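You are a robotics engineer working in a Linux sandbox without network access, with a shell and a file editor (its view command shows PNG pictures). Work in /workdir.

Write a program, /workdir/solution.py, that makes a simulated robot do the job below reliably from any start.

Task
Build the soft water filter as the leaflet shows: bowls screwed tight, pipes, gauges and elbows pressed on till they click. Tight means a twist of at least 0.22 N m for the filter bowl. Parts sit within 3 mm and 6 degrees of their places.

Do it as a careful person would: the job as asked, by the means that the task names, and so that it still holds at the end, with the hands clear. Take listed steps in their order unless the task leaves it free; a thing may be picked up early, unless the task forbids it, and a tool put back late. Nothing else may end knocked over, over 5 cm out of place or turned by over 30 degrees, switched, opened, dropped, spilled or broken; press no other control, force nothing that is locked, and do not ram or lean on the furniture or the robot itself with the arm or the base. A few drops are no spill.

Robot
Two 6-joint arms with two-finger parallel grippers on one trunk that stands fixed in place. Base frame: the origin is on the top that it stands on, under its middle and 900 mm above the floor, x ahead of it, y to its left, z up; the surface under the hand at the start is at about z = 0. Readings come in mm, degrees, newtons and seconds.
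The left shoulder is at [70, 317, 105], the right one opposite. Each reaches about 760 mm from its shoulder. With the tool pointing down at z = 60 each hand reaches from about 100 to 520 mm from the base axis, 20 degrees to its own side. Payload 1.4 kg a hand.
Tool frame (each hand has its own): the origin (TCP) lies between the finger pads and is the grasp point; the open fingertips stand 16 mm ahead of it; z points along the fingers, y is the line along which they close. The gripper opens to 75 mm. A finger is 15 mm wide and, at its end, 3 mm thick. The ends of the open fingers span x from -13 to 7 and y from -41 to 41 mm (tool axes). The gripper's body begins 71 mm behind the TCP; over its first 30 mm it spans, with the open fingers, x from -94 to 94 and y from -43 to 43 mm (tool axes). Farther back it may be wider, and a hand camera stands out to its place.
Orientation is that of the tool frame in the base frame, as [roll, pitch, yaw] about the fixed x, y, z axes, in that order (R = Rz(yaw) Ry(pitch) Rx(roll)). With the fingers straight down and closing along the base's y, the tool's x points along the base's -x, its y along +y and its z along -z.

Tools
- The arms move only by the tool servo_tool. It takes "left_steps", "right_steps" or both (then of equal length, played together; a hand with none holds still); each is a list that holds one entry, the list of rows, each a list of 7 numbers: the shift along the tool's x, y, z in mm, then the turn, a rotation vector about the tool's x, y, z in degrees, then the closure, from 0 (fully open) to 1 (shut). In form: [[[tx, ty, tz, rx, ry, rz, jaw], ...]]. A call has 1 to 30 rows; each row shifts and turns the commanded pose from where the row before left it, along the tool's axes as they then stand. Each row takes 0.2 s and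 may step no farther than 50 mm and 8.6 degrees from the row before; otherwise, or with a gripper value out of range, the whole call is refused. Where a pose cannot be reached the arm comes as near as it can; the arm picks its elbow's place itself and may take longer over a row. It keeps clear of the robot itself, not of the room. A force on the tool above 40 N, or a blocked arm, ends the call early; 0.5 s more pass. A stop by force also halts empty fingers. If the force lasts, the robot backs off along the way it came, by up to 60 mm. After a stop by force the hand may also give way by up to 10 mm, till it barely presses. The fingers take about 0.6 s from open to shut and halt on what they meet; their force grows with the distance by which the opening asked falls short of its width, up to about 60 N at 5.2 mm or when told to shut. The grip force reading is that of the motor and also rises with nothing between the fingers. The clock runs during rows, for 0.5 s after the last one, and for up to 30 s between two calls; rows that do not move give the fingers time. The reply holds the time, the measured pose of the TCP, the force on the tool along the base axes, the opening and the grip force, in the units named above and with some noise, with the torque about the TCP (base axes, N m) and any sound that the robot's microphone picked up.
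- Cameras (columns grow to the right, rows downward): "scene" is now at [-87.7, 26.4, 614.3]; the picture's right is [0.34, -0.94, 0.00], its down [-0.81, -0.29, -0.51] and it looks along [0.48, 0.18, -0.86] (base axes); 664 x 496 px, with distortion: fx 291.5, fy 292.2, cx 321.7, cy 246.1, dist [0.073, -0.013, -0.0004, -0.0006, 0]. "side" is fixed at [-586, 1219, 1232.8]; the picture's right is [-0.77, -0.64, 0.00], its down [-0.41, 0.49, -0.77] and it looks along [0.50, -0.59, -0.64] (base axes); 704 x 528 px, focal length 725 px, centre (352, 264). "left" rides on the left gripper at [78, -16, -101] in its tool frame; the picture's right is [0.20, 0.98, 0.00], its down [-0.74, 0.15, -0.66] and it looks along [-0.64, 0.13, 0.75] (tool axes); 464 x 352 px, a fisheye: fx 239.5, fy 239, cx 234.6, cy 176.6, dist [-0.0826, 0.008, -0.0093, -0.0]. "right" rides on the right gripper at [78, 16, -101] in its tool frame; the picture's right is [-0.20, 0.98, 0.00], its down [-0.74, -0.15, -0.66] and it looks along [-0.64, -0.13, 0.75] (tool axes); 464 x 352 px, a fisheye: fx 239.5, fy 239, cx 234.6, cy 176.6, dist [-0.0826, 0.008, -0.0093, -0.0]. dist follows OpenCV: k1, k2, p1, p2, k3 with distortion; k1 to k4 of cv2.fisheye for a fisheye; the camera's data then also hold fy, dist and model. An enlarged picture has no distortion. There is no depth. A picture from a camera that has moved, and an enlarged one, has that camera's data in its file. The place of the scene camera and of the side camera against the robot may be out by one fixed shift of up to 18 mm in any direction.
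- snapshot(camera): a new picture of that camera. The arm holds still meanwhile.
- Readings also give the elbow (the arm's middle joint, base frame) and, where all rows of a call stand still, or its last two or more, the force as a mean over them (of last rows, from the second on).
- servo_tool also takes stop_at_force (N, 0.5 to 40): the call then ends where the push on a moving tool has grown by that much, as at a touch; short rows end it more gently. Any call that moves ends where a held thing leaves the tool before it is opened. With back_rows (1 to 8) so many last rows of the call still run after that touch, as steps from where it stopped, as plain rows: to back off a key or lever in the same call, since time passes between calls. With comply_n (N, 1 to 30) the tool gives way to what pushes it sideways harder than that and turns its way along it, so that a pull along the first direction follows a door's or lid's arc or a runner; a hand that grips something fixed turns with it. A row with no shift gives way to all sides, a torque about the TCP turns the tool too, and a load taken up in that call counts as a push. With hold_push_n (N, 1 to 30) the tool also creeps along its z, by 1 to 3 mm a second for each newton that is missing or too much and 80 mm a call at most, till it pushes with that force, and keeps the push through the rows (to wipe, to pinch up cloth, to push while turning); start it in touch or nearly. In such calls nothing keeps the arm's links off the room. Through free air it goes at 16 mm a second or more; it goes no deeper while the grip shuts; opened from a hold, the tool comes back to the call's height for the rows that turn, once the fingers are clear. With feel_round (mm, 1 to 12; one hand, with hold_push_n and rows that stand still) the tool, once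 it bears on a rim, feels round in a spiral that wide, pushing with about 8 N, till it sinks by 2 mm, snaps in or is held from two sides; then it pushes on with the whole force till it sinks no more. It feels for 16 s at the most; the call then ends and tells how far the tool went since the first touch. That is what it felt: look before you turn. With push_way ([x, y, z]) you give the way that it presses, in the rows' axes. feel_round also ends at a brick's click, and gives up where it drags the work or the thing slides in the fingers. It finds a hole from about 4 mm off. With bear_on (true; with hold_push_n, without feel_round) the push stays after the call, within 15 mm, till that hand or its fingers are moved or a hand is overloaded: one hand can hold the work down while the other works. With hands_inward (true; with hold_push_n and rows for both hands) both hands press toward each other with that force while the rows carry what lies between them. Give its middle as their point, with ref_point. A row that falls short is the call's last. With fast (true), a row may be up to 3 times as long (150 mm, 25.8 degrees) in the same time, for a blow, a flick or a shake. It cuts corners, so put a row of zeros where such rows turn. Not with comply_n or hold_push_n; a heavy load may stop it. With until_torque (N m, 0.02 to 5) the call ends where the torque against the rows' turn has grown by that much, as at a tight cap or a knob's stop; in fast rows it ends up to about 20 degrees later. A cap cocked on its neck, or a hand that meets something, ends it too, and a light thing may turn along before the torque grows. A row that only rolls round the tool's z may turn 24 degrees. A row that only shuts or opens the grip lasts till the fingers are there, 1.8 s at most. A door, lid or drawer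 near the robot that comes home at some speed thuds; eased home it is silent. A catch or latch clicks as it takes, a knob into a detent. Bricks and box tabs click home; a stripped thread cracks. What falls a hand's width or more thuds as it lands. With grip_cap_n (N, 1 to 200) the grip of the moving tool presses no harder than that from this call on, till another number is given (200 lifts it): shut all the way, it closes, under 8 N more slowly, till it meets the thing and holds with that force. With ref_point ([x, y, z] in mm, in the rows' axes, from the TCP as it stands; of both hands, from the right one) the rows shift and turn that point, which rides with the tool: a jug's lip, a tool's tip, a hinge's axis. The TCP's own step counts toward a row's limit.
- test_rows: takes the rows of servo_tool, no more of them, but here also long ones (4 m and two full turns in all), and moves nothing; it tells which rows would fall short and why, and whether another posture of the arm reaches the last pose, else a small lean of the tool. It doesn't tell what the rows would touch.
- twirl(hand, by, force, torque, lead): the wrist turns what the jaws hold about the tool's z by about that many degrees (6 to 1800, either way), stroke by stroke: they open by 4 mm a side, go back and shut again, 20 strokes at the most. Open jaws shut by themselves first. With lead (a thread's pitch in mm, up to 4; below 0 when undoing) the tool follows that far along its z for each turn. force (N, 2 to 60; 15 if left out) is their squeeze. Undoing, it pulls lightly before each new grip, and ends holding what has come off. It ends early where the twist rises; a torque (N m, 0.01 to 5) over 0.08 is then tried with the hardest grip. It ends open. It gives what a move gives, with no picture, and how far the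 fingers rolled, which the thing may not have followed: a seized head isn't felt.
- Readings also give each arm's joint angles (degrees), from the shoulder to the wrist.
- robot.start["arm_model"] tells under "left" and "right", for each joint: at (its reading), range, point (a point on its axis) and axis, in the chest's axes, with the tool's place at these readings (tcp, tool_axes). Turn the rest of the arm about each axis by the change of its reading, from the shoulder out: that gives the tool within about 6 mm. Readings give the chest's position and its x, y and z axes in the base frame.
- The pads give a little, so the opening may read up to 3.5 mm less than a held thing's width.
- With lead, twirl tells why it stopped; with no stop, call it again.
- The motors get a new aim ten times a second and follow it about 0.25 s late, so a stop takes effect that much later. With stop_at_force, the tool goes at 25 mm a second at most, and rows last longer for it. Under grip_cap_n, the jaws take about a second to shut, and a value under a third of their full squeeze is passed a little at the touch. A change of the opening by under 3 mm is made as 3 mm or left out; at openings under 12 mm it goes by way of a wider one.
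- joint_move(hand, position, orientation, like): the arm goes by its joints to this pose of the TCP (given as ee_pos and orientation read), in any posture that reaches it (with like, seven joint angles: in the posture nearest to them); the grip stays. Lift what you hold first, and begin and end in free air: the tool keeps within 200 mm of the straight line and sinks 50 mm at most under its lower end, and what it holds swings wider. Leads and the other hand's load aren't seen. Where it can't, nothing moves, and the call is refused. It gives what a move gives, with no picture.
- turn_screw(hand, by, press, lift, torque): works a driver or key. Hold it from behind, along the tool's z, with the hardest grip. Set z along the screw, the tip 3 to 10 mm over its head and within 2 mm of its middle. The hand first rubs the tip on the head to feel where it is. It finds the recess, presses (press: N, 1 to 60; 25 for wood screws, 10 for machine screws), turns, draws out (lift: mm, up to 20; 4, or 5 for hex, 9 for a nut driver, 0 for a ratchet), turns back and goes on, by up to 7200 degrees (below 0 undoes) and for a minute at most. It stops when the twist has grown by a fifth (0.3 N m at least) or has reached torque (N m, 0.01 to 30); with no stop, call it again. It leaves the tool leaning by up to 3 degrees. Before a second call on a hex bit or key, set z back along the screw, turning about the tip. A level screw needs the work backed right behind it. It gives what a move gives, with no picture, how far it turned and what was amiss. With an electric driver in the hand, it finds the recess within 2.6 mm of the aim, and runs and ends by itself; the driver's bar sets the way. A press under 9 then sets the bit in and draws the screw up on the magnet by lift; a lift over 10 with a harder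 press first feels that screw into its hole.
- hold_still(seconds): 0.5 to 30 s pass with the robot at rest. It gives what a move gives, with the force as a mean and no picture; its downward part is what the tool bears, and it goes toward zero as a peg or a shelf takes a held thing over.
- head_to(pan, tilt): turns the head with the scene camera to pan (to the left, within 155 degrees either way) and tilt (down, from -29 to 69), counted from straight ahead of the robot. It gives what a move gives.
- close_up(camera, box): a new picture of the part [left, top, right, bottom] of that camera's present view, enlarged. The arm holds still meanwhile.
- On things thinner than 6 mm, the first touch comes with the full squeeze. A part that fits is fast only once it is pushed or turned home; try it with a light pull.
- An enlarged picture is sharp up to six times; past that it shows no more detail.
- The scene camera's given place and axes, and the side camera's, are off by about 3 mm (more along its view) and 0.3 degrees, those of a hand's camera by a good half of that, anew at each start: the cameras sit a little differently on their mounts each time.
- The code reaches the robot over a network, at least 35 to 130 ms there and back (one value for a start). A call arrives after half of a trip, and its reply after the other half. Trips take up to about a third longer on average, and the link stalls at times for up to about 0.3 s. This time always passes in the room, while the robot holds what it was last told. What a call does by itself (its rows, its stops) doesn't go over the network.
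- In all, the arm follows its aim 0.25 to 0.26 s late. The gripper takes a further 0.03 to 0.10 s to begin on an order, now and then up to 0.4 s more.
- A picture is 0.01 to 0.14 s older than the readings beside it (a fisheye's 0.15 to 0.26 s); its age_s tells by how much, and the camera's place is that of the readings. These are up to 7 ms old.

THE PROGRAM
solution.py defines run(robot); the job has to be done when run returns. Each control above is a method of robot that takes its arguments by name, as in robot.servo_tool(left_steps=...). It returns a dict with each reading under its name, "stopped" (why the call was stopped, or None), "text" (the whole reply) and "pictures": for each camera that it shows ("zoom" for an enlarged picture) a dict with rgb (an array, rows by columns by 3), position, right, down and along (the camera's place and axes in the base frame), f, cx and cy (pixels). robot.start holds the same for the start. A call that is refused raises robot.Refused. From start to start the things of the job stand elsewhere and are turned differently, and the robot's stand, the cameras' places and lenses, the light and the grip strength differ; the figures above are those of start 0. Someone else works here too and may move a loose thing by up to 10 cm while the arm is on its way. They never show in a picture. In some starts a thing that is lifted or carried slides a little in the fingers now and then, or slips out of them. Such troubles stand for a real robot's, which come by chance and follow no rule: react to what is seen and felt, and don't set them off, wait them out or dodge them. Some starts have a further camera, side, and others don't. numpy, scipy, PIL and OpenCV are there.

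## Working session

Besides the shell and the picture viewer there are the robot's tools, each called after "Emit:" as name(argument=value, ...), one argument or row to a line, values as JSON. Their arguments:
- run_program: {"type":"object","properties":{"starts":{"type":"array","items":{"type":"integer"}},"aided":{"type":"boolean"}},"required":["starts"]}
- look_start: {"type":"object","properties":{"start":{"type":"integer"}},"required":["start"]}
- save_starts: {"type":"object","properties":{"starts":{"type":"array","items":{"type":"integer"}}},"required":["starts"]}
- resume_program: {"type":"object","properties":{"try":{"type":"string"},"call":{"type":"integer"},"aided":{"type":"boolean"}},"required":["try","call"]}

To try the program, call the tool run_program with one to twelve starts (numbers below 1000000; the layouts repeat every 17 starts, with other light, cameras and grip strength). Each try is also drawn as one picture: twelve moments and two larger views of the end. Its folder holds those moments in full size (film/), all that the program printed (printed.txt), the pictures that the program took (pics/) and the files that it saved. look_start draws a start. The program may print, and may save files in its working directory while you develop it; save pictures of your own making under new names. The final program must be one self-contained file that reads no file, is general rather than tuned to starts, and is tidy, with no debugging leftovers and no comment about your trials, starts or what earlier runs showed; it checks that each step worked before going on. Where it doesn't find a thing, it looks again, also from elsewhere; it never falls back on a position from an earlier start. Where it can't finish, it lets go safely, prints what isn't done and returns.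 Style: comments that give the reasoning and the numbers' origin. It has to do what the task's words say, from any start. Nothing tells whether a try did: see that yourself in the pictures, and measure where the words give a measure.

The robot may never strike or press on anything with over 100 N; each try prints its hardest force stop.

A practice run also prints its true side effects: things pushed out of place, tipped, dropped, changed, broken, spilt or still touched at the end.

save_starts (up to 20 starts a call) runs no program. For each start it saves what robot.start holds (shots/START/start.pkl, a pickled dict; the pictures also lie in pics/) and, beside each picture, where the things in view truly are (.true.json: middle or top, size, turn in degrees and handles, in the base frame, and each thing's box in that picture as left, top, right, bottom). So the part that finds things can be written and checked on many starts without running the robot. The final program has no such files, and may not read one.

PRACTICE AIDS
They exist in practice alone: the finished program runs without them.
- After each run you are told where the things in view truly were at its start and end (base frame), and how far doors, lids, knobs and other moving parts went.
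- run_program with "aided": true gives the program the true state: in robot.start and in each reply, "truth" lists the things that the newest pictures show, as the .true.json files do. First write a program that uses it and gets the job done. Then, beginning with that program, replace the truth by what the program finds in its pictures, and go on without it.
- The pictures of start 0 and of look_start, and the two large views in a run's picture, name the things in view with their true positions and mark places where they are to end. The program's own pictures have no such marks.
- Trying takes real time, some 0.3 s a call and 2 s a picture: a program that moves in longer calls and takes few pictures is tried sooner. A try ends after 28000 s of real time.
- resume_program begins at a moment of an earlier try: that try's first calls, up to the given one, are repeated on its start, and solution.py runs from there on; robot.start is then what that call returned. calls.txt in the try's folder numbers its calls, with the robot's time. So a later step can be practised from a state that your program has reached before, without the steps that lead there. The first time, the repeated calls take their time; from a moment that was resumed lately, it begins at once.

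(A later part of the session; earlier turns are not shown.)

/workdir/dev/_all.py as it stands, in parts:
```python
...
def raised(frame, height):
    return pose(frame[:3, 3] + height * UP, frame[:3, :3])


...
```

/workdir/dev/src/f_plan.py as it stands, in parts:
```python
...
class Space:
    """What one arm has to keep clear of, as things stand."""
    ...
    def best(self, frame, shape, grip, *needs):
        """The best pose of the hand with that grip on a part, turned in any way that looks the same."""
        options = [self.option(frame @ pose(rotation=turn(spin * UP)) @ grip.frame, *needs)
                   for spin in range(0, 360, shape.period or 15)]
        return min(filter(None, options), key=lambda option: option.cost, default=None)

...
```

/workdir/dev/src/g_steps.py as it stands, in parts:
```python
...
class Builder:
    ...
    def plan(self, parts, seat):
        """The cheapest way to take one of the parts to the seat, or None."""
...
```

```bash
cd /workdir && cat dev/src/e_bench.py dev/src/f_plan.py
```

```text
# ---------------------------------------------------------------------------
# The bench: what is where
# ---------------------------------------------------------------------------

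class Seat:
    """A part's place on the block; `entry` is the height at which its mouth meets its guide."""

    def __init__(self, name, kind, place, entry, spin=0):
        self.name, self.kind, self.entry = name, kind, entry
        self.local = pose(place, turn(spin * UP))
        # Push fits take 6 to 30 N; rings, cartridges and bowls only have to be set down.
        self.force = 0 if kind in ("ring", "bowl") or kind.endswith("cartridge") else 28
        self.part, self.done = None, False


def leaflet():
    """The seats in the leaflet's order. Tall parts go on from the far end, past no neighbours."""
    stages = list(zip(("sediment", "carbon", "resin"), BLOCK.NECKS))
    nipples, stud = BLOCK.NIPPLES, BLOCK.NIPPLE_HEIGHT
    bowl_entry = SHAPES["resin cartridge"].height
    return ([Seat(f"{name} sealing ring", "ring", neck, BLOCK.NECK_HEIGHT) for name, neck in stages]
            + [Seat(f"{name} cartridge", f"{name} cartridge", neck, BLOCK.SPIGOT_HEIGHT)
               for name, neck in stages[::-1]]
            + [Seat(f"{name} bowl", "bowl", neck + 5 * UP, bowl_entry - 5) for name, neck in stages[::-1]]
            + [Seat("first link pipe", "link pipe", (nipples[2] + nipples[3]) / 2, stud),
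               Seat("second link pipe", "link pipe", (nipples[4] + nipples[5]) / 2, stud),
               Seat("inlet gauge", "gauge", nipples[1], stud),
               Seat("outlet gauge", "gauge", nipples[6], stud),
               Seat("inlet elbow", "inlet elbow", nipples[0], stud),
               Seat("outlet elbow", "outlet elbow", nipples[7], stud, spin=180)])


class Part:
    def __init__(self, kind, frame):
        self.kind, self.shape, self.frame = kind, SHAPES[kind], frame

    @property
    def middle(self):
        return apply(self.frame, self.shape.middle)


class Bench:
    """The block, the parts found so far and the two arms. Its frame is the scene camera's, made level."""

    def __init__(self, robot):
        self.robot, self.seats, self.parts = robot, leaflet(), []
        self.arms = [Arm(robot, side) for side in ("left", "right")]
        self.block = self.scene = self.area = None
        self.scene_error, self.scene_balance = np.eye(4), np.ones(3)

    @property
    def board(self):
        return self.block[2, 3] - BLOCK.THICKNESS

    def place_of(self, seat):
        return self.block @ seat.local

    def loose(self, kind=None):
        """The parts that are neither held nor on their seats."""
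        busy = [seat.part for seat in self.seats] + [arm.part for arm in self.arms]
        return [part for part in self.parts if part not in busy and kind in (None, part.kind)]

    def missing(self, kind):
        return sum(seat.kind == kind for seat in self.seats) - sum(part.kind == kind for part in self.parts)

    def mark_area(self):
        """The outline of the space that the kit and the arms' feet take up, as half-planes."""
        points = [apply(self.block, BLOCK.slab.points)] + [arm.base + 150 * circle(8) for arm in self.arms]
        points += [apply(part.frame, part.shape.corners) for part in self.parts]
        self.area = ConvexHull(np.vstack(points)[:, :2]).equations

    def bodies(self, without=None):
        """All that may hide a thing, as (pose, solids) pairs."""
        result = [] if without is BLOCK else [(self.block, BLOCK.solids)]
        for arm in self.arms:
            result += finger_solids(arm.tool, arm.width)
            if arm.part:
                arm.part.frame = arm.tool @ arm.held
        return result + [(part.frame, part.shape.solids) for part in self.parts
                         if part is not without and part.shape.opaque]

    # ----- the scene camera

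    def scene_view(self, points=None, border=0.0):
        picture = take_picture(self.robot, "scene", self.scene, points, border)
        view = View(picture, self.scene_error @ camera_pose(picture), self.scene_balance)
        if points is None:
            self.scene = view
        return view

    def find_block(self):
        """Seeks the block all over the scene picture. Gives its pose, or None."""
        view = self.scene_view()
        # Its top lies about 40 mm over the surface that the robot stands on.
        rests = [pose(40 * UP, turn(angle * UP)) for angle in range(-90, 90, 6)]
        spots = Ground(view, (50, -650), (750, 800), cell=5).spots(BLOCK, rests, 300)[:6]
        fits = [Fit([view], BLOCK, spot @ pose(rotation=turn(flip * UP)), spread(10, 8, 0.3, 3))
                for spot in spots for flip in (0, 180)]
        best = max(fits, key=lambda fit: fit.support * fit.seen, default=None)
        if best is None or best.support < 0.65:
            return None
        near = self.scene_view(apply(best.frame, BLOCK.slab.points), 15)
        fit = Fit([near], BLOCK, best.frame, spread(3, 4, 0.3, 1))
        self.scene_balance = self.scene_balance * white_balance(near, fit.frame, [])
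        return fit.frame if fit.support > 0.6 else None

    def anchor(self, seen):
        """Fixes the bench's frame: the block is level, whatever tilt the scene camera gave it."""
        self.block = pose(seen[:3, 3], turn(heading(seen[:3, 0]) * UP))
        self.scene_error = self.block @ inverse(seen)

    # ----- the hand cameras

    def sight_block(self, arm, view=None):
        """Corrects the arm by a picture of the block. Gives the fit."""
        view = view or arm.views([arm.picture()])[0]
        doubt = arm.doubt(self.block[:3, 3]) + spread(0.5, 0.5, 0.1, 0.2)
        fit = Fit([view], BLOCK, self.block, doubt, self.bodies(BLOCK))
        fit.good = fit.support > 0.6 and fit.count > 40
        trace("  block", arm.side, lever(arm.tool[:3, 3] - self.block[:3, 3]) @ difference(fit.frame, self.block), fit)
        if fit.good:
            arm.learn(fit, self.block)
        return fit

    def close_view(self, arm, part, border=8.0):
        return arm.views([arm.picture(apply(part.frame, part.shape.corners), border)])[0]

    # ----- finding parts

    def rests(self, kind):
        """The ways in which a part may rest, with its middle over the origin."""
        shape = SHAPES[kind]
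        spins = range(0, shape.period or 1, 20)
        heights = (0, 7) if kind == "ring" else (0,)  # the rings come on bars of that height
        return [pose((self.board + height) * UP, turn(spin * UP)) for height in heights for spin in spins]

    def detect(self, views, kinds=SHAPES):
        """Adds the missing parts of these kinds that the views show, the clearest first."""
        low, high = self.block[:2, 3] - (240, 620), self.block[:2, 3] + (260, 620)
        found = []
        for view in views:
            ground, bodies = Ground(view, low, high), self.bodies()
            for kind in filter(self.missing, kinds):
                shape = SHAPES[kind]
                spots = [spot for spot in ground.spots(shape, self.rests(kind), 3 * shape.radius)
                         if not self.taken(Part(kind, spot)) and self.grounded(Part(kind, spot), view)]
                for spot in spots[:self.missing(kind) + 2]:
                    fit = Fit([view], shape, spot, spread(3, 3 if kind == "ring" else 1, 0.7, 10), bodies)
                    found.append((fit.quality * min(1, fit.seen / 0.8) ** 0.5, Part(kind, fit.frame)))
                    trace("  try", kind, fit.frame[:3, 3], fit, level=2)
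        for quality, part in sorted(found, key=lambda item: -item[0]):
            if quality > 0.5 and self.missing(part.kind) and not self.taken(part):
                self.parts.append(part)
                trace("  found", part.kind, part.frame[:3, 3], round(quality, 2))

    def grounded(self, part, view):
        """Whether the board shows round a supposed part, as it doesn't round a picture on the leaflet."""
        points = (part.shape.radius + 6) * circle(24) + (*part.middle[:2], self.board)
        points = points[view.shows(points)]
        return len(points) > 6 and likeness(sample(view.image, view.project(points)[None]), "board").mean() > 0.3

    def taken(self, part):
        """Whether a supposed part would overlap the block or a known part."""
        core = apply(part.frame, part.shape.core)
        for frame, solids in [(self.block, [BLOCK.slab])] + [(p.frame, p.shape.solids) for p in self.parts]:
            local = apply(inverse(frame), np.vstack([core, core.mean(0)]))
            if min(solid.distance(local).min() for solid in solids) < -1:
                return True
        return False

    def scan_scene(self, kinds=SHAPES):
        """Looks over the bench in three overlapping close-ups."""
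        self.detect([self.scene_view(self.block[:3, 3] + box((-150, 170), (y - 200, y + 200), (-30, 30)).points)
                     for y in (330, 0, -330)], kinds)


def white_balance(view, block, bodies):
    """The gains that make the block's top a neutral grey."""
    points = apply(block, BLOCK.core)
    points = points[view.shows(points) & ~hidden(view.frame[:3, 3], points, bodies)]
    if len(points) < 6:
        return np.ones(3)
    white = np.median(sample(view.image, view.project(points)[None])[0], axis=0)
    return white.mean() / white


# ---------------------------------------------------------------------------
# Planning: which hand takes a part, how, and by which way
# ---------------------------------------------------------------------------

class Grip:
    """One way to hold a part. frame: the tool's pose in the part's frame."""

    def __init__(self, tip, yaw, pitch, width, offset=0.0, cost=0.0):
        """tip: how high over the part's mouth the fingers end; offset: along the part's y."""
        # The middle of the fingers' end lies on the part's axis; leaning lowers their front corner.
        end = offset * Y_AXIS + (tip + 5.5 * abs(np.sin(pitch * RAD))) * UP
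        self.frame = hand_pose(end, yaw, pitch) @ pose((-1.5, 0, -16))
        self.pitch, self.width = pitch, width
        # At 12 degrees of lean a downward push runs through the soft wrist's axis.
        self.cost = cost + ((pitch - 12) / 25) ** 2


def grips(kind):
    pitches = (0, 8, 15, 22, 30, 38, 45)
    if kind == "ring":
        return [Grip(-2.5, 0, pitch, 58) for pitch in pitches]
    if kind == "bowl":
        return [Grip(68, 0, pitch, 56.5) for pitch in pitches]
    if kind == "gauge":
        return [Grip(20, 0, pitch, 34) for pitch in pitches]
    if kind == "link pipe":
        return [Grip(11, 0, pitch, 50) for pitch in pitches]
    if kind.endswith("elbow"):  # across the body, or from the body to the spout's end
        return [Grip(13, yaw, pitch, *size) for pitch in pitches
                for yaw, size in ((90, (18,)), (270, (18,)), (0, (33, 7.5, 0.5)), (180, (33, 7.5, 0.5)))]
    return [Grip(48, 0, pitch, 37) for pitch in pitches]


class Option:
    """A pose of a hand, with its joint readings and its cost."""

    def __init__(self, tool, joints, cost):
        self.tool, self.joints, self.cost = tool, joints, cost


class Plan:
    def __init__(self, arm, part, grip, pick, place):
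        self.arm, self.part, self.grip, self.pick, self.place = arm, part, grip, pick, place
        self.cost = grip.cost + pick.cost + place.cost


class Space:
    """What one arm has to keep clear of, as things stand."""

    FAR = 30.0  # gaps beyond this all count the same

    def __init__(self, bench, arm, without=None):
        self.bench, self.arm = bench, arm
        clouds = [apply(bench.block, BLOCK.skin)]
        clouds += [apply(part.frame, part.shape.skin) for part in bench.parts if part not in (without, arm.part)]
        for other in bench.arms:
            if other is not arm:
                clouds += [apply(frame, solid.points) for frame, solids in hand_solids(other.tool, other.opening)
                           for solid in solids]
        self.cloud, self.into_block = np.vstack(clouds), inverse(bench.block)

    def gap(self, bodies):
        """The least distance from any of the (pose, solids) pairs to the things on the bench."""
        gap = self.FAR
        for frame, solids in bodies:
            local = (self.cloud - frame[:3, 3]) @ frame[:3, :3]
            for solid in solids:
                corners = apply(frame, solid.points)
                gap = min(gap, corners[:, 2].min() - self.bench.board,
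                          BLOCK.slab.distance(apply(self.into_block, corners)).min())
                near = ((local > solid.points.min(0) - gap) & (local < solid.points.max(0) + gap)).all(1)
                if near.any():
                    gap = min(gap, solid.distance(local[near]).min())
        return gap

    def gap_at(self, joints):
        """The gap of the hand and of what it holds."""
        arm, tool = self.arm, self.arm.tool_at(joints)
        bodies = hand_solids(tool, max(arm.opening, arm.width))
        return self.gap(bodies + [(tool @ arm.held, arm.part.shape.solids)] if arm.part else bodies)

    def overhang(self, tool):
        """How far the hand sticks out past the kit, where other things may stand unmeasured."""
        corners = apply(tool, np.vstack([BODY_SOLIDS[0].points, BODY_SOLIDS[3].points]))
        return max(0, (corners[:, :2] @ self.bench.area[:, :2].T + self.bench.area[:, 2]).max())

    def option(self, tool, opening, lift, force=0.0, point=None):
        """Rates a pose of the hand that is reached from `lift` mm above; None if it is ruled out."""
        arm = self.arm
        outward = tool[:3, 3] - arm.base
        # The wrist rolls 118 degrees either way, and the arm is 760 mm long.
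        if np.linalg.norm(outward[:2]) > 680 or unit(outward[:2]) @ (tool[1, 1], -tool[0, 1]) < -0.6:
            return None
        gap = self.gap(hand_solids(tool, opening))
        joints = arm.solve(tool) if gap > 0 else None
        above = None if joints is None else arm.solve(raised(tool, lift), joints)
        if above is None:
            return None
        room = min(arm.room(joints), arm.room(above))
        if force:
            room = min(room, arm.room(joints + arm.stretch(joints, force, point)) + 1)
        if room < 2:
            return None
        cost = (max(0, 1 - gap / 12) * 2) ** 2 + (max(0, 1 - room / 12) * 1.5) ** 2
        cost += (self.overhang(tool) / 50) ** 2 + (joints[5] / 110) ** 2
        return Option(tool, joints, cost)

    def best(self, frame, shape, grip, *needs):
        """The best pose of the hand with that grip on a part, turned in any way that looks the same."""
        options = [self.option(frame @ pose(rotation=turn(spin * UP)) @ grip.frame, *needs)
                   for spin in range(0, 360, shape.period or 15)]
        return min(filter(None, options), key=lambda option: option.cost, default=None)

    def leg(self, start, end):
        """A way between two postures: the wrist turns evenly while the tool goes straight."""
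        arm = self.arm
        first, last = arm.chain(start)[0][:3, 3], arm.chain(end)[0][:3, 3]
        count = int(max(np.linalg.norm(last - first) / 15, np.abs(end - start).max() / 6)) + 1
        path = []
        for share in np.arange(1, count + 1) / count:
            joints = start + share * (end - start)
            for _ in range(3):
                tool, pivots, axes = arm.chain(joints)
                slope = arm.jacobian(tool[:3, 3], pivots, axes)[:3, :3]
                miss = first + share * (last - first) - tool[:3, 3]
                joints[:3] += np.linalg.solve(slope.T @ slope + 0.05 * np.eye(3), slope.T @ miss)
            path.append(joints.clip(arm.limits[:, 0] + 0.5, arm.limits[:, 1] - 0.5))
        return path

    def route(self, end):
        """Up, across and down to a posture, no higher than it takes to pass everything by 15 mm."""
        arm = self.arm
        ends = [(joints, arm.tool_at(joints)) for joints in (arm.joints, end)]
        needed = min(15, self.gap_at(arm.joints) - 1, self.gap_at(end) - 1)
        best, best_gap = None, -np.inf
        for top in max(tool[2, 3] for _, tool in ends) + np.arange(0, 200, 15):
            first, second = [arm.nearest(raised(tool, top - tool[2, 3]), joints, 0.2, 1.5) for joints, tool in ends]
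            across = self.leg(first, second)
            path = self.leg(arm.joints, first) + across + self.leg(second, end)
            gap = min(map(self.gap_at, across)) - 15
            if gap >= 0 or gap > best_gap:
                gap = min(gap, min(map(self.gap_at, path)) - needed)
            if gap > best_gap:
                best, best_gap = path, gap
            if gap >= 0:
                break
        trace("  route top", top, "gap", best_gap, "needed", needed, level=1 if best_gap < 0 else 2)
        return best
```

```bash
cd /workdir && cat dev/src/g_steps.py; echo ------; cat dev/e7.py; echo ------; cat dev/wrap.py; echo -----; cat dev/b.sh; echo ----; cat dev/t11.py; echo ----; cat dev/sh.py; echo ---; cat dev/lib.py
```

```text
# ---------------------------------------------------------------------------
# The work
# ---------------------------------------------------------------------------

def squeeze(kind):
    """The grip's force: the rubber ring has to stay round, the others take a push."""
    return 6 if kind == "ring" else 200


class Builder:
    HOVER = 14.0  # the fingertips or the carried mouth stay this far over things until they are seen close up

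    def __init__(self, robot):
        self.robot, self.bench = robot, Bench(robot)
        self.parked = set()

    # ----- getting about

    def travel(self, arm, goal):
        """Takes the hand to a pose (or as near as it gets), with the other hand out of the way."""
        for other in self.bench.arms:
            if other is not arm:
                self.park(other)
        self.parked.discard(arm)
        self.go(arm, arm.nearest(goal, None, 0.3, 1.5))

    def go(self, arm, joints):
        arm.follow(Space(self.bench, arm).route(joints), speed=30)

    def park(self, arm):
        """Folds the arm high over its own foot, turned a little outward."""
        if arm not in self.parked:
            yaw = 35 * np.sign(arm.base[1])
            joints = arm.nearest(hand_pose(arm.base + turn(yaw * UP) @ (220, 0, 200), yaw, 12), None, 0.3, 3)
            if self.bench.block is None:
                arm.move(raised(arm.tool, max(0, 200 - arm.tool[2, 3])))
                arm.follow([joints])
            else:
                self.go(arm, joints)
            self.parked.add(arm)

    def look_from(self, arm, point, height, swing=0, pitch=15):
        """Puts the hand over a point, swung from the heading in which the arm points."""
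        self.travel(arm, hand_pose((*point[:2], self.bench.board + height), heading(point - arm.base) + swing, pitch))

    # ----- taking stock

    def locate_block(self):
        bench = self.bench
        pan, down = self.robot.start["head pan, tilt"]
        for head in (None, (pan + 25, down), (pan - 25, down), (pan - 55, down), (pan, down - 15)):
            if head:
                self.robot.head_to(pan=head[0], tilt=head[1])
            seen = bench.find_block()
            if seen is not None:
                return bench.anchor(seen)
        raise Trouble("the filter block is not to be seen")

    def calibrate(self, arm):
        """Learns the camera's place from the fingertips, and the arm's errors from the block."""
        bench, good = self.bench, 0
        nearer = unit((arm.base - bench.block[:3, 3]) * (1, 1, 0))
        far = np.linalg.norm((arm.base - bench.block[:3, 3])[:2])
        point = bench.block[:3, 3] + nearer * max(20, far - 400)
        for height, swing, pitch in ((170, 0, 20), (140, 35, 12), (130, -35, 12), (130, 0, 35), (150, 0, 25)):
            self.look_from(arm, point, height, swing, pitch)
            picture = arm.picture()
            if not good:
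                arm.find_mount()
                arm.balance = white_balance(View(picture, arm.tool @ arm.mount), bench.block, bench.bodies(BLOCK))
            good += bench.sight_block(arm, arm.views([picture])[0]).good
            if good == 4:
                return
        if good < 2:
            raise Trouble(f"the {arm.side} hand's camera does not find the block")

    def search(self, kinds):
        """Looks for missing parts: from the head, and then with the hands from all over the bench."""
        bench = self.bench
        for arm in bench.arms:
            self.park(arm)
        bench.scan_scene(kinds)
        for swing in (0, 40, -40):
            for y in (330, -330, 120, -120):
                if not any(map(bench.missing, kinds)):
                    return
                point = bench.block[:3, 3] + (-70, y, 0)
                arm = min(bench.arms, key=lambda arm: np.linalg.norm(arm.base - point))
                self.look_from(arm, point, 170, swing, 10)
                bench.detect(arm.views([arm.picture()]), kinds)

    def prepare(self):
        bench = self.bench
        for arm in bench.arms:
            self.park(arm)
        self.locate_block()
        bench.scan_scene()
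        for arm in bench.arms[::-1]:
            self.calibrate(arm)
        if any(map(bench.missing, SHAPES)):
            self.search(SHAPES)
        bench.mark_area()

    # ----- picking

    def plan(self, parts, seat):
        """The cheapest way to take one of the parts to the seat, or None."""
        bench, plans = self.bench, []
        shape, target = SHAPES[seat.kind], bench.place_of(seat)
        for arm in bench.arms:
            for grip in grips(seat.kind):
                mouth = inverse(grip.frame)[:3, 3]
                place = Space(bench, arm, seat.part).best(target, shape, grip, grip.width + 10, seat.entry + 4,
                                                          seat.force, mouth)
                for part in parts if place else ():
                    pick = Space(bench, arm, part).best(part.frame, shape, grip, grip.width + 14, 12)
                    if pick:
                        plans.append(Plan(arm, part, grip, pick, place))
        return min(plans, key=lambda plan: plan.cost, default=None)

    def inspect(self, arm, part, shift=4.0):
        """Measures a standing part from close by."""
        bench = self.bench
        doubt = spread(shift, 4 if part.kind == "ring" else 0.8, 0.7, 8 if part.shape.period else 0.01)
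        view = bench.close_view(arm, part, 8 + 2 * shift)
        fit = Fit([view], part.shape, part.frame, doubt, bench.bodies(part))
        trace("  inspect", part.kind, difference(fit.frame, part.frame), fit.frame[:3, 3], fit)
        if fit.quality < 0.4:
            bench.parts.remove(part)
            raise Trouble(f"the {part.kind} is not where it was")
        part.frame = fit.frame

    def pick(self, plan):
        bench, arm, part, grip = self.bench, plan.arm, plan.part, plan.grip
        relative = inverse(part.frame) @ plan.pick.tool
        lift = apply(part.frame, part.shape.corners)[:, 2].max() + self.HOVER + 16 - plan.pick.tool[2, 3]
        self.travel(arm, raised(plan.pick.tool, lift))
        arm.set_fingers(min(75, grip.width + 16))
        bench.sight_block(arm)
        self.inspect(arm, part)
        arm.settle(raised(level(part.frame) @ relative, lift - self.HOVER + 2), 2)
        self.inspect(arm, part, 1.5)
        arm.settle(level(part.frame) @ relative, 1)
        arm.set_fingers(0, squeeze(part.kind))
        trace("  gripped", arm.width, arm.reading[arm.side + "_grasp_force"])
        if not -6 < arm.width - grip.width < 2.5:
            raise Trouble(f"the fingers missed the {part.kind}")
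        arm.part, arm.held = part, inverse(arm.tool) @ part.frame
        self.see_held(arm, spread(1.2, 0.7, 0.7, 2))

    def see_held(self, arm, doubt):
        """Measures how the part sits in the fingers."""
        part = arm.part
        part.frame = arm.tool @ arm.held
        view = self.bench.close_view(arm, part)
        bodies = finger_solids(arm.tool, arm.width + 1) + [(self.bench.block, BLOCK.solids)]
        fit = Fit([view], part.shape, arm.tool @ arm.held, doubt, bodies)
        trace("  held", part.kind, difference(fit.frame, arm.tool @ arm.held), (inverse(arm.tool) @ fit.frame)[:3, 3], fit)
        if fit.support < 0.5:
            raise Trouble(f"the {part.kind} does not show in the fingers")
        arm.held = inverse(arm.tool) @ fit.frame

    # ----- fitting

    def seated_tool(self, arm, seat, near):
        """The pose of the hand, turned about like `near`, at which what it holds is on the seat."""
        target, period = self.bench.place_of(seat), arm.part.shape.period or 1
        tools = [target @ pose(rotation=turn(spin * UP)) @ inverse(arm.held) for spin in range(0, 360, period)]
        return max(tools, key=lambda tool: np.trace(tool[:3, :3].T @ near[:3, :3]))

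    def offset(self, arm, seat):
        """Where the held part's mouth is from its seat."""
        return (arm.tool @ arm.held)[:3, 3] - self.bench.place_of(seat)[:3, 3]

    def set_on(self, plan, seat):
        bench, arm = self.bench, plan.arm
        arm.move(raised(arm.tool, 20))
        self.travel(arm, raised(self.seated_tool(arm, seat, plan.place.tool), seat.entry + self.HOVER))
        for height in (3, 3, 3):
            bench.sight_block(arm)
            self.see_held(arm, spread(0.6, 0.6, 0.8, 1))
            goal = self.seated_tool(arm, seat, plan.place.tool)
            offset = self.offset(arm, seat)
            trace("  offset", offset)
            if np.linalg.norm(offset[:2]) < 0.8 and offset[2] < seat.entry + 6:
                break
            arm.settle(raised(goal, seat.entry + height))
        if seat.kind == "bowl":
            arm.settle(raised(goal, BLOCK.NECK_HEIGHT - 5 + 3))
            bench.sight_block(arm)
            self.see_held(arm, spread(0.6, 0.6, 0.8, 1))
            goal = self.seated_tool(arm, seat, plan.place.tool)
            arm.settle(raised(goal, BLOCK.NECK_HEIGHT - 5 + 3))
            goal = raised(goal, 5)
        if seat.kind == "ring":
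            goal = raised(goal, 3)
        for force in (0, 3) if not seat.force else (0, 4, 10, 16, 22, 28):
            arm.move(goal, 5, force)
            trace("  pressed", force, self.offset(arm, seat), arm.reading[arm.side + "_force"], arm.clicks, arm.width)
            whole = arm.picture()
            view = arm.views([whole])[0]
            block = Fit([view], BLOCK, bench.block, spread(3, 3, 1, 1), bench.bodies(BLOCK))
            fit = Fit([bench.close_view(arm, arm.part)], arm.part.shape, arm.tool @ arm.held, spread(1, 1, 1, 1), finger_solids(arm.tool, arm.width + 1) + [(bench.block, BLOCK.solids)])
            trace("     block moved", lever(arm.tool[:3, 3] - bench.block[:3, 3]) @ difference(block.frame, bench.block), block)
            trace("     rel", difference(fit.frame, block.frame @ seat.local)[:5], "slid", difference(fit.frame, arm.tool @ arm.held), fit)
        arm.move(arm.tool, 5)
        seat.part = arm.part
        self.release(arm, plan.grip.width + 10)

    def release(self, arm, opening):
        part = arm.part
        part.frame = arm.tool @ arm.held
        arm.part = arm.held = None
        arm.set_fingers(opening)
        arm.move(raised(arm.tool, apply(part.frame, part.shape.corners)[:, 2].max() + self.HOVER + 16 - arm.tool[2, 3]))

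    def verify(self, arm, seat):
        bench, part = self.bench, seat.part
        bench.sight_block(arm)
        fit = Fit([bench.close_view(arm, part)], part.shape, part.frame, spread(1.5, 3, 2, 4), bench.bodies(part))
        part.frame = fit.frame
        trace("  verify", fit.frame[:3, 3] - bench.place_of(seat)[:3, 3], tilt(fit.frame), heading(fit.frame[:3, 0]) - heading(bench.block[:3, 0]), fit)

    def complete(self, seat):
        plan = self.plan(self.bench.loose(seat.kind), seat)
        if plan is None:
            raise Trouble("no plan")
        trace("SEAT", seat.name, plan.arm.side, plan.part.frame[:3, 3], "pitch", plan.grip.pitch, "yaw", heading(plan.pick.tool[:3, 1]) - 90, heading(plan.place.tool[:3, 1]) - 90, "cost", plan.pick.cost, plan.place.cost)
        self.pick(plan)
        self.set_on(plan, seat)
        self.verify(plan.arm, seat)


def level(frame):
    """The frame with its slight tilt taken out."""
    axis = np.cross(frame[:3, 2], UP)
    return nudged(frame, np.r_[0, 0, 0, unit(axis) * tilt(frame)])


------
def main(R):
    B=Builder(R); B.prepare()
    for seat in B.bench.seats:
        try: B.complete(seat)
        except Trouble as t:
            print(seat.name,t); break
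------

# ---- dev wrapper
import pickle, time, traceback
np.set_printoptions(precision=1,suppress=True,linewidth=220)
Fit.__str__=lambda f:'s%.2f c%.2f v%.2f q%.2f n%d'%(f.support,f.colour,f.seen,f.quality,f.count)
TR=[]; CUR=[None]; LEVEL=[1]
def trace(*a,level=1):
    R=CUR[0]; s=' '.join('%.1f'%x if isinstance(x,(float,np.floating)) and abs(x)>=1 else '%.2f'%x if isinstance(x,(float,np.floating)) else str(x) for x in a)
    if R is None:
        if level<=LEVEL[0]: print(s)
        return
    TR.append(('%4d '%(len(R.log)-1))+('~' if level>1 else ' ')+s)
    for x in a:
        if isinstance(x,Fit): R.fits.append((len(R.log)-1,s,[(R.index.get(id(v.picture)),v.frame) for v in x.views],next((k for k,v in SHAPES.items() if v is x.shape),'block' if x.shape is BLOCK else 'tips'),x.frame,x.guess,x.prior,[(fr,next((k for k,v in ALLSOL().items() if v is so),'palm')) for fr,so in x.bodies]))
def ALLSOL(): return {**{k:v.solids for k,v in SHAPES.items()},'block':BLOCK.solids,'finger':FINGER_SOLIDS}
_init=Fit.__init__
def _finit(s,views,shape,guess,covariance,*a,**k): s.guess,s.prior=guess,covariance; _init(s,views,shape,guess,covariance,*a,**k)
Fit.__init__=_finit
class Logger:
    def __init__(s,robot): s._r=robot; s.start=robot.start; s.Refused=robot.Refused; s.log=[('start',{},robot.start,{})]; s.fits=[]; s.index={}; CUR[0]=s
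    def __getattr__(s,name):
        def f(**k):
            r=getattr(s._r,name)(**k); s.log.append((name,k,r,{}))
            for c,p in r.get('pictures',{}).items(): s.index[id(p)]=(len(s.log)-1,c)
            extra=[l for l in r['text'].split('\n') if not l.startswith(('left_','right_','chest','head pan','clock','left joints','right joints')) and 'times; it has' not in l and l!='taken']
            if extra or r.get('stopped'): trace('   !',name,r.get('stopped'),extra)
            return r
        return f
    def note(s,**k): s.log[-1][3].update(k)
    def save(s):
        for e in s.log:
            for p in e[2].get('pictures',{}).values():
                if 'rgb' in p: p['png']=cv2.imencode('.jpg',p.pop('rgb'),[cv2.IMWRITE_JPEG_QUALITY,97,cv2.IMWRITE_JPEG_SAMPLING_FACTOR,cv2.IMWRITE_JPEG_SAMPLING_FACTOR_444])[1]
        pickle.dump(s.log,open('log.pkl','wb')); pickle.dump(s.fits,open('fits.pkl','wb')); open('trace.txt','w').write('\n'.join(TR)+'\n')
_print=print
def print(*a):
    _print(*a)
    if CUR[0]: trace('#',*a)
_run=globals().get('run')
def run(robot):
    R=Logger(robot); t=time.process_time()
    try: (globals().get('main') or _run)(R)
    except Exception: traceback.print_exc(); trace(traceback.format_exc())
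    _print('cpu %.0f'%(time.process_time()-t)); R.save()
-----
#!/bin/bash
cd /workdir/dev; cat src/*.py wrap.py $1 > ../solution.py; python3 -m py_compile ../solution.py
----
from lib import *
class Rb: pass
def nominal(st=3,shift=(0,0)):
    R=Rb(); R.start=pickle.load(open(f'/workdir/shots/{st}/start.pkl','rb')); B=Builder(R); b=B.bench; b.anchor(pose((335+shift[0],180+shift[1],37)))
    for k,x,y,z,a in [('ring',340,-155,16,0),('ring',340,-240,16,0),('ring',440,-240,16,0),('resin cartridge',350,395,9,0),('sediment cartridge',350,480,9,0),('carbon cartridge',350,565,9,0),('bowl',445,395,9,0),('bowl',445,480,9,0),('bowl',445,565,9,0),('link pipe',250,402,9,0),('link pipe',440,-150,9,0),('gauge',250,480,9,0),('gauge',250,-160,9,0),('inlet elbow',250,550,9,0),('outlet elbow',250,-230,9,180)]:
        b.parts.append(Part(k,pose((x+shift[0],y+shift[1],z),turn(a*UP))))
    for a in b.arms:
        yaw=35*np.sign(a.base[1]); a.joints=a.nearest(hand_pose(a.base+turn(yaw*UP)@(220,0,200),yaw,12),None,.3,3)
    b.mark_area(); return B
if __name__=='__main__':
  for sh in((0,0),(-48,10)):
    B=nominal(shift=sh); b=B.bench; print(b.arms[0].joints)
    for seat in b.seats:
        t=time.time(); p=B.plan(b.loose(seat.kind),seat)
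        if p is None: print(seat.name,'NONE'); continue
        print(seat.name,p.arm.side,p.part.frame[:3,3],'pitch',p.grip.pitch,'w',p.grip.width,'yaw %.0f %.0f'%(heading(p.pick.tool[:3,1])-90,heading(p.place.tool[:3,1])-90),'cost %.1f %.1f'%(p.pick.cost,p.place.cost),p.place.joints,'gap %.1f'%Space(b,p.arm,p.part).gap(hand_solids(p.place.tool,p.grip.width+10)),'%.1fs'%(time.time()-t))
        seat.part=p.part; p.part.frame=b.place_of(seat)
----
# python3 sh.py RUN START call call ... : overlays of the traced fits at those calls (or plain pictures)
from lib import *
run,st=int(sys.argv[1]),sys.argv[2]; L=load(run,st); F=fits(run,st,L); ims=[]
for c in sys.argv[3:]:
    plain=c.endswith('p'); c=int(c.rstrip('p')); G=[] if plain else [f for f in F if f.call==c][-6:]
    for f in G: ims.append(show(f,text='%d %s %s'%(c,f.kind[:8],f.text[-30:]),size=440))
    if not G:
        for p in L[c][2].get('pictures',{}).values():
            im=rgb(p)['rgb'][...,::-1]; im=cv2.resize(im,(440,int(440*im.shape[0]/im.shape[1]))); cv2.putText(im,str(c),(3,14),0,.5,(255,255,0),1); ims.append(im)
mont(ims,'/workdir/m.png',4)
---
import glob,pickle,time,sys,json
_src=''.join(open(f).read() for f in sorted(glob.glob('/workdir/dev/src/*.py')))+open('/workdir/dev/wrap.py').read()
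open('/workdir/dev/_all.py','w').write(_src)
exec(compile(_src,'/workdir/dev/_all.py','exec'))
from mont import mont
def folder(run,start='*'): return glob.glob(f'/workdir/runs/{run:03d}_start{start}')[0]
def rgb(p):
    if 'rgb' not in p: p['rgb']=cv2.imdecode(p['png'],1)
    return p
def load(run,start='*'): return pickle.load(open(folder(run,start)+'/log.pkl','rb'))
def pics(run,start='*'):
    L=load(run,start); out=[]
    for i,e in enumerate(L):
        n,k,r=e[:3]
        if 'left_ee_pos' in r: last=r
        for c,p in r.get('pictures',{}).items():
            p=rgb(dict(p)); p['cam']=k.get('camera',c); p['call']=i; p['last']=last; out.append(p)
    return out,L
def readtool(p,h=None):
    from scipy.spatial.transform import Rotation as Rot
    h=h or p['cam']; return pose(p['last'][h+'_ee_pos'],Rot.from_euler('xyz',p['last'][h+'_orientation'],degrees=True).as_matrix())
def show(fits,vi=0,crop=True,size=460,view=None,text=None):
    fits=fits if isinstance(fits,list) else [fits]; v=view or fits[0].views[vi]; im=v.picture['rgb'][...,::-1].copy(); U=[]
    for f in fits:
        eye=v.frame[:3,3]; rows=f.shape.outline(apply(inverse(f.frame),eye)); X=apply(f.frame,rows[:,:3]); hid=hidden(eye,X,f.bodies); U+=list(zip(v.project(X),hid))
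    P=np.array([u for u,_ in U]); H,W=im.shape[:2]; x0=y0=0; s=size/max(H,W)
    if crop:
        lo=np.clip(P.min(0),0,[W,H]);hi=np.clip(P.max(0),0,[W,H]); c=(lo+hi)/2; r=min(max((hi-lo).max()*.7,10),max(H,W)/2); x0,y0=c-r; s=size/(2*r)
    M=np.array([[s,0,-x0*s],[0,s,-y0*s]]); im=cv2.warpAffine(im,M,(size,size if crop else int(H*s)),flags=cv2.INTER_CUBIC)
    for u,hid in U:
        if np.abs(u).max()<5000: cv2.circle(im,(int((u[0]-x0)*s*16),int((u[1]-y0)*s*16)),14,(0,0,255) if hid else (0,255,255),-1,cv2.LINE_AA,4)
    cv2.putText(im,text or str(fits[0]),(3,im.shape[0]-6),0,.45,(255,255,0),1)
    return im
def truth(st,cam='scene'):
    d=json.load(open(glob.glob(f'/workdir/shots/{st}/**/*{cam}*.true.json',recursive=True)[0])); return d if isinstance(d,list) else d['things']
class Rec: pass
def fits(run,start='*',L=None):
    L=L or load(run,start); out=[]; S={**ALLSOL(),'palm':BODY_SOLIDS[:1]}
    for call,s,vs,kind,fr,guess,prior,bod in pickle.load(open(folder(run,start)+'/fits.pkl','rb')):
        r=Rec(); r.call,r.text,r.kind,r.frame,r.guess,r.prior=call,s,kind,fr,guess,prior; r.shape={**SHAPES,'block':BLOCK,'tips':FINGERTIPS}[kind]; r.bodies=[(f,S[k]) for f,k in bod]; r.vs=vs; r.L=L; out.append(r)
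    return out
Rec.views=property(lambda r:[View(rgb(r.L[i[0]][2]['pictures'][i[1]]),f) for i,f in r.vs])
```

View /workdir/start0/pics/000_scene.png

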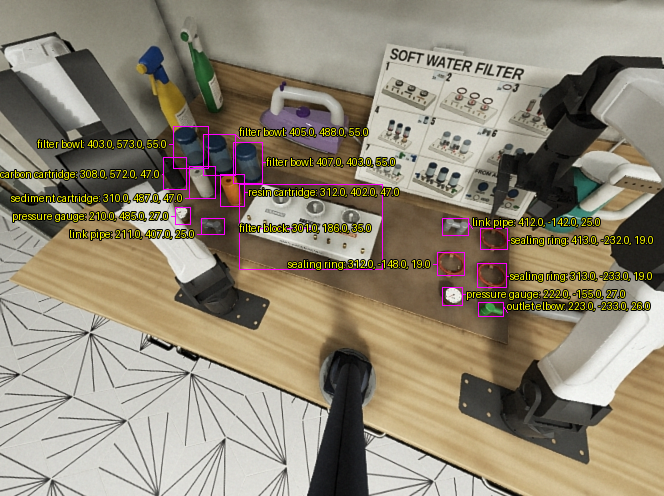

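View /workdir/start0/pics/000_side.png

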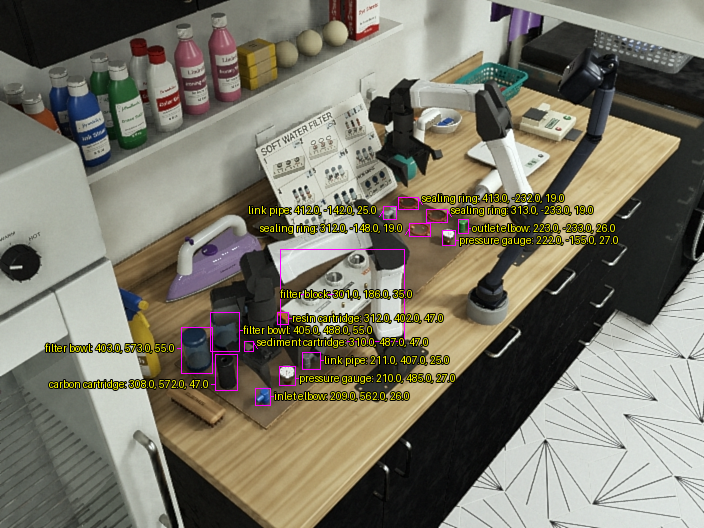

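```bash
cd /workdir && python3 - <<'E'
import re
p='dev/src/f_plan.py'; s=open(p).read()
s=s.replace("""        self.pitch, self.width = pitch, width
""","""        self.pitch, self.width = pitch, width
        self.drop = max(0, 2 - tip)  # fingers that reach below the mouth let go this far over the seat
""")
open(p,'w').write(s)
p='dev/src/g_steps.py'; s=open(p).read()
s=s.replace("""                place = Space(bench, arm, seat.part).best(target, shape, grip, grip.width + 10, seat.entry + 4,
                                                          seat.force, mouth)""","""                place = Space(bench, arm, seat.part).best(raised(target, grip.drop), shape, grip, grip.width + 10,
                                                          seat.entry + 4 - grip.drop, seat.force, mouth)""")
s=s.replace("""        if seat.kind == "ring":
            goal = raised(goal, 3)
""","""        goal = raised(goal, plan.grip.drop)
""")
s=s.replace("for force in (0, 3) if not seat.force else","for force in (0,) if seat.kind == 'ring' else (0, 3) if not seat.force else")
open(p,'w').write(s)
E
cd dev && python3 t11.py
```

```text
[-35.  -10.1  95.5  82.6  90.    0. ]
sediment sealing ring left [ 340. -155.   16.] pitch 22 w 58 yaw -60 0 cost 1.6 2.8 [  6.1  -1.4 122.   37.5  92.3   5.7] gap 2.0 3.7s
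carbon sealing ring right [ 340. -240.   16.] pitch 30 w 58 yaw 15 60 cost 1.6 2.8 [57.1 52.6 46.4 51.1 88.6 -2.5] gap 2.0 3.5s
resin sealing ring right [ 440. -240.   16.] pitch 22 w 58 yaw 0 60 cost 2.4 2.8 [51.3 40.4 65.8 52.1 86.8 -8. ] gap 2.0 2.7s
resin cartridge left [350. 395.   9.] pitch 15 w 37 yaw 15 -30 cost 0.0 0.0 [34.4 17.1 89.2 58.7 91.1  4.3] gap 23.4 2.8s
carbon cartridge left [350. 565.   9.] pitch 8 w 37 yaw 0 -15 cost 0.5 0.0 [21.  14.7 92.3 65.  90.8  6. ] gap 23.9 3.5s
sediment cartridge left [350. 480.   9.] pitch 15 w 37 yaw 30 0 cost 0.0 0.0 [  5.7   3.3 105.7  56.2  91.5   5.5] gap 23.3 3.2s
resin bowl left [445. 395.   9.] pitch 22 w 56.5 yaw 0 -30 cost 0.4 0.0 [34.7 10.1 93.2 54.8 91.8  4.4] gap 14.9 3.0s
carbon bowl left [445. 480.   9.] pitch 22 w 56.5 yaw 0 -15 cost 0.5 0.0 [ 21.9   0.9 103.4  53.9  92.6   6.4] gap 14.8 2.5s
sediment bowl left [445. 565.   9.] pitch 30 w 56.5 yaw 30 0 cost 0.5 0.0 [  6.7 -11.3 116.5  45.   93.4   5.8] gap 14.8 2.0s
first link pipe left [250. 402.   9.] pitch 30 w 50 yaw 0 0 cost 0.1 0.1 [ 23.2 -24.5 139.3  37.2 101.4  20.4] gap 10.1 0.2s
second link pipe right [ 440. -150.    9.] pitch 30 w 50 yaw 0 0 cost 0.2 0.4 [ 67.9  43.8  58.1  65.8 117.6  64.9] gap 10.3 0.2s
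inlet gauge left [250. 480.   9.] pitch 30 w 34 yaw 45 -45 cost 0.0 0.5 [ -4.3 -22.8 135.4  46.8  67.7 -45.2] gap 8.4 2.7s
outlet gauge right [ 250. -160.    9.] pitch 30 w 34 yaw 30 45 cost 0.0 0.4 [60.9 20.3 94.3 36.4 97.9 13.8] gap 8.4 2.5s
inlet elbow left [250. 550.   9.] pitch 15 w 18 yaw 90 90 cost 1.7 1.0 [ -4.2  -8.4 124.2  63.  105.   85.7] gap 8.1 0.3s
outlet elbow right [ 250. -230.    9.] pitch 15 w 18 yaw 90 90 cost 0.4 0.3 [ 55.8  27.2  83.1  57.3  81.6 -33.3] gap 9.2 0.4s
[-35.  -10.1  95.5  82.6  90.    0. ]
sediment sealing ring left [ 292. -145.   16.] pitch 15 w 58 yaw -60 0 cost 1.6 2.8 [  4.5  -5.5 124.9  45.7  91.2   4.3] gap 2.0 3.7s
carbon sealing ring right [ 292. -230.   16.] pitch 30 w 58 yaw 15 60 cost 1.6 2.8 [62.4 47.  56.4 46.6 91.2  2. ] gap 2.0 3.4s
resin sealing ring right [ 392. -230.   16.] pitch 30 w 58 yaw 15 60 cost 2.0 2.8 [56.7 27.3 88.6 34.2 88.4 -2.8] gap 2.0 4.0s
resin cartridge left [302. 405.   9.] pitch 15 w 37 yaw 30 -45 cost 0.0 0.0 [ 37.6   7.3 101.2  56.6  88.1  -7.1] gap 23.4 2.5s
carbon cartridge left [302. 575.   9.] pitch 8 w 37 yaw 0 -30 cost 0.5 0.0 [ 23.5   4.2 104.6  63.2  89.1  -6.4] gap 23.9 2.3s
sediment cartridge left [302. 490.   9.] pitch 15 w 37 yaw 45 0 cost 0.0 0.0 [  4.5  -7.4 115.9  56.5  91.2   4.3] gap 23.3 2.3s
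resin bowl left [397. 490.   9.] pitch 22 w 56.5 yaw 90 -45 cost 0.4 0.0 [ 37.1   0.4 103.8  54.   87.   -7.4] gap 15.0 3.1s
carbon bowl left [397. 405.   9.] pitch 22 w 56.5 yaw 0 -30 cost 0.4 0.0 [ 22.3  -9.6 113.   54.8  87.1  -7.1] gap 14.9 2.5s
sediment bowl left [397. 575.   9.] pitch 30 w 56.5 yaw 45 0 cost 0.5 0.0 [  5.5 -22.4 124.2  48.3  92.8   4.8] gap 14.8 2.1s
first link pipe left [202. 412.   9.] pitch 30 w 50 yaw 0 0 cost 0.2 0.1 [ 27.1 -37.4 145.1  45.1 103.2  23.9] gap 10.1 0.2s
second link pipe right [ 392. -140.    9.] pitch 30 w 50 yaw 0 0 cost 0.2 0.5 [ 73.8  43.1  59.1  68.6 118.7  71.5] gap 10.3 0.2s
inlet gauge left [ 202. -150.    9.] pitch 30 w 34 yaw -75 -45 cost 0.0 0.6 [ -9.6 -34.3 140.9  55.   65.9 -50.7] gap 8.4 2.8s
outlet gauge left [202. 490.   9.] pitch 8 w 34 yaw 60 -135 cost 0.0 0.6 [ 53.    2.  113.2  63.7  82.1 -81.9] gap 10.3 1.9s
inlet elbow left [202. 560.   9.] pitch 15 w 18 yaw 90 90 cost 1.6 1.0 [ -8.4 -19.7 132.6  64.8 104.8  81.3] gap 8.1 0.3s
outlet elbow right [ 202. -220.    9.] pitch 15 w 18 yaw 90 90 cost 0.3 0.3 [ 62.4  23.3  88.7  54.6  83.1 -26.8] gap 9.2 0.4s
```

```bash
cd /workdir && dev/b.sh e7.py && echo ok
```

```text
ok
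```

Emit:
run_program(
  starts=[3],
)

```text
start 3: the program ran to its end; ended at 130 s after 58 calls; force stops 0; side effects: none; picture: runs/010_start3/film.png
truly, at the start (base frame, mm): filter block middle [335.0, 180.0, 35.0], turned -90.0 degrees; sealing ring middle [340.0, -155.0, 19.0], turned -90.0 degrees; sediment cartridge middle [350.0, 480.0, 47.0], turned -90.0 degrees; sealing ring middle [340.0, -240.0, 19.0], turned -90.0 degrees; carbon cartridge middle [350.0, 565.0, 47.0], turned -90.0 degrees; sealing ring middle [440.0, -240.0, 19.0], turned -90.0 degrees; resin cartridge middle [350.0, 395.0, 47.0], turned -90.0 degrees; filter bowl middle [445.0, 395.0, 55.0], turned -90.0 degrees; filter bowl middle [445.0, 480.0, 55.0], turned -90.0 degrees; filter bowl middle [445.0, 565.0, 55.0], turned -90.0 degrees; inlet elbow middle [250.0, 558.0, 26.0], turned -90.0 degrees; outlet elbow middle [250.0, -238.0, 26.0], turned -90.0 degrees; pressure gauge middle [250.0, 480.0, 27.0], turned -90.0 degrees; link pipe middle [250.0, 402.0, 25.0], turned -90.0 degrees; pressure gauge middle [250.0, -160.0, 27.0], turned -90.0 degrees; link pipe middle [440.0, -150.0, 25.0], turned -90.0 degrees
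truly, at the end (base frame, mm): filter block middle [335.0, 180.0, 35.0], turned -90.0 degrees; sealing ring middle [340.0, -155.0, 19.0], turned -90.0 degrees; sediment cartridge middle [350.0, 480.0, 47.0], turned -90.0 degrees; sealing ring middle [335.0, -243.0, 19.0], turned -91.0 degrees; carbon cartridge middle [350.0, 565.0, 47.0], turned -90.0 degrees; sealing ring middle [440.0, -240.0, 19.0], turned -90.0 degrees; resin cartridge middle [350.0, 395.0, 47.0], turned -90.0 degrees; filter bowl middle [445.0, 395.0, 55.0], turned -90.0 degrees; filter bowl middle [445.0, 480.0, 55.0], turned -90.0 degrees; filter bowl middle [445.0, 565.0, 55.0], turned -90.0 degrees; inlet elbow middle [250.0, 557.0, 26.0], turned -90.0 degrees; outlet elbow middle [250.0, -238.0, 26.0], turned -90.0 degrees; pressure gauge middle [250.0, 480.0, 27.0], turned -90.0 degrees; link pipe middle [250.0, 402.0, 25.0], turned -90.0 degrees; pressure gauge middle [250.0, -160.0, 27.0], turned -90.0 degrees; link pipe middle [440.0, -150.0, 25.0], turned -90.0 degrees
sediment sealing ring the left arm was stopped: stopped in row 4 (left hand): the held thing left the tool; the commanded pose is now the measured one
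cpu 20
```

```bash
cd /workdir && grep -v '^ *[0-9]* ~' runs/010_start3/trace.txt | cut -c1-230
```

```text
   9    found resin cartridge [344.8 401.7   9.2] 0.87
   9    found outlet elbow [ 245.7 -222.2    9.4] 0.85
   9    found bowl [438.4 400.8   9.7] 0.81
   9    found link pipe [ 435.4 -142.2    9.4] 0.80
   9    found gauge [244.1 484.9   9.6] 0.80
   9    found ring [ 336.  -232.4   15.8] 0.78
   9    found sediment cartridge [344.1 485.7   9.5] 0.77
   9    found bowl [438.2 485.3   9.9] 0.74
   9    found carbon cartridge [343.5 570.1   9.3] 0.72
   9    found link pipe [244.3 407.6   9.2] 0.72
   9    found ring [ 440.8 -235.1   10.2] 0.69
   9    found gauge [ 245.7 -152.5    9.6] 0.69
   9    found ring [ 339.5 -149.3   10. ] 0.65
  13    mount [-0.9  0.5  0.7] s0.99 c0.70 v1.00 q0.78 n67
  13    block right [ 10.  -15.6  -0.1  -1.6   0.7  -0.1] s0.97 c0.85 v0.90 q0.87 n406
  15    block right [ 1.5 -1.3 -0.6 -0.2  0.  -0.2] s0.99 c0.87 v0.85 q0.90 n395
  17    block right [ 0.2  0.1  0.7  0.  -0.1 -0. ] s0.94 c0.87 v0.78 q0.86 n335
  19    block right [-1.3  2.  -0.9  0.   0.3  0. ] s0.92 c0.86 v0.79 q0.83 n325
  24    mount [-0.5  0.1  0.2] s0.99 c0.89 v1.00 q0.91 n67
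  24    block left [  3.8 -11.    5.   -2.6  -0.6   1. ] s0.96 c0.91 v1.00 q0.90 n479
  26    block left [-0.5  0.6 -1.2 -0.   0.1  0.3] s0.97 c0.92 v0.98 q0.91 n470
  28    block left [-0.  -0.6 -0.1 -0.1 -0.  -0.3] s0.97 c0.93 v0.82 q0.93 n396
  30    block left [ 0.6  0.5 -0.9 -0.  -0.   0.4] s0.97 c0.92 v0.93 q0.91 n426
  36    found inlet elbow [243.5 562.1   9.3] 0.75
  47    found bowl [438.8 576.8   9.2] 0.67
  47  SEAT sediment sealing ring left [ 336.  -232.4   15.8] pitch 38 yaw -75.0 0.14 cost 2.0 2.8
  51    block left [0. 0. 0. 0. 0. 0.] s0.00 c0.00 v0.00 q0.00 n0
  52    inspect ring [-3.  -4.1  5.2 -1.   0.4 -0. ] [ 333.  -236.5   20.9] s0.91 c0.78 v1.00 q0.77 n120
  54    inspect ring [-0.   0.1 -0.1 -0.  -0.1  0. ] [ 333.  -236.4   20.8] s0.95 c0.73 v1.00 q0.78 n126
  56    gripped 55.0 4.8
  57    held ring [-1.6 -2.4  0.1 -0.3 -0.   0. ] [ 0.6  0.4 17.7] s0.87 c0.70 v0.87 q0.68 n100
  58     ! servo_tool stopped in row 4 (left hand): the held thing left the tool; the commanded pose is now the measured one ['stopped in row 4 (left hand): the held thing left the tool; the commanded pose is now the measured one'
  58  # sediment sealing ring the left arm was stopped: stopped in row 4 (left hand): the held thing left the tool; the commanded pose is now the measured one
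```

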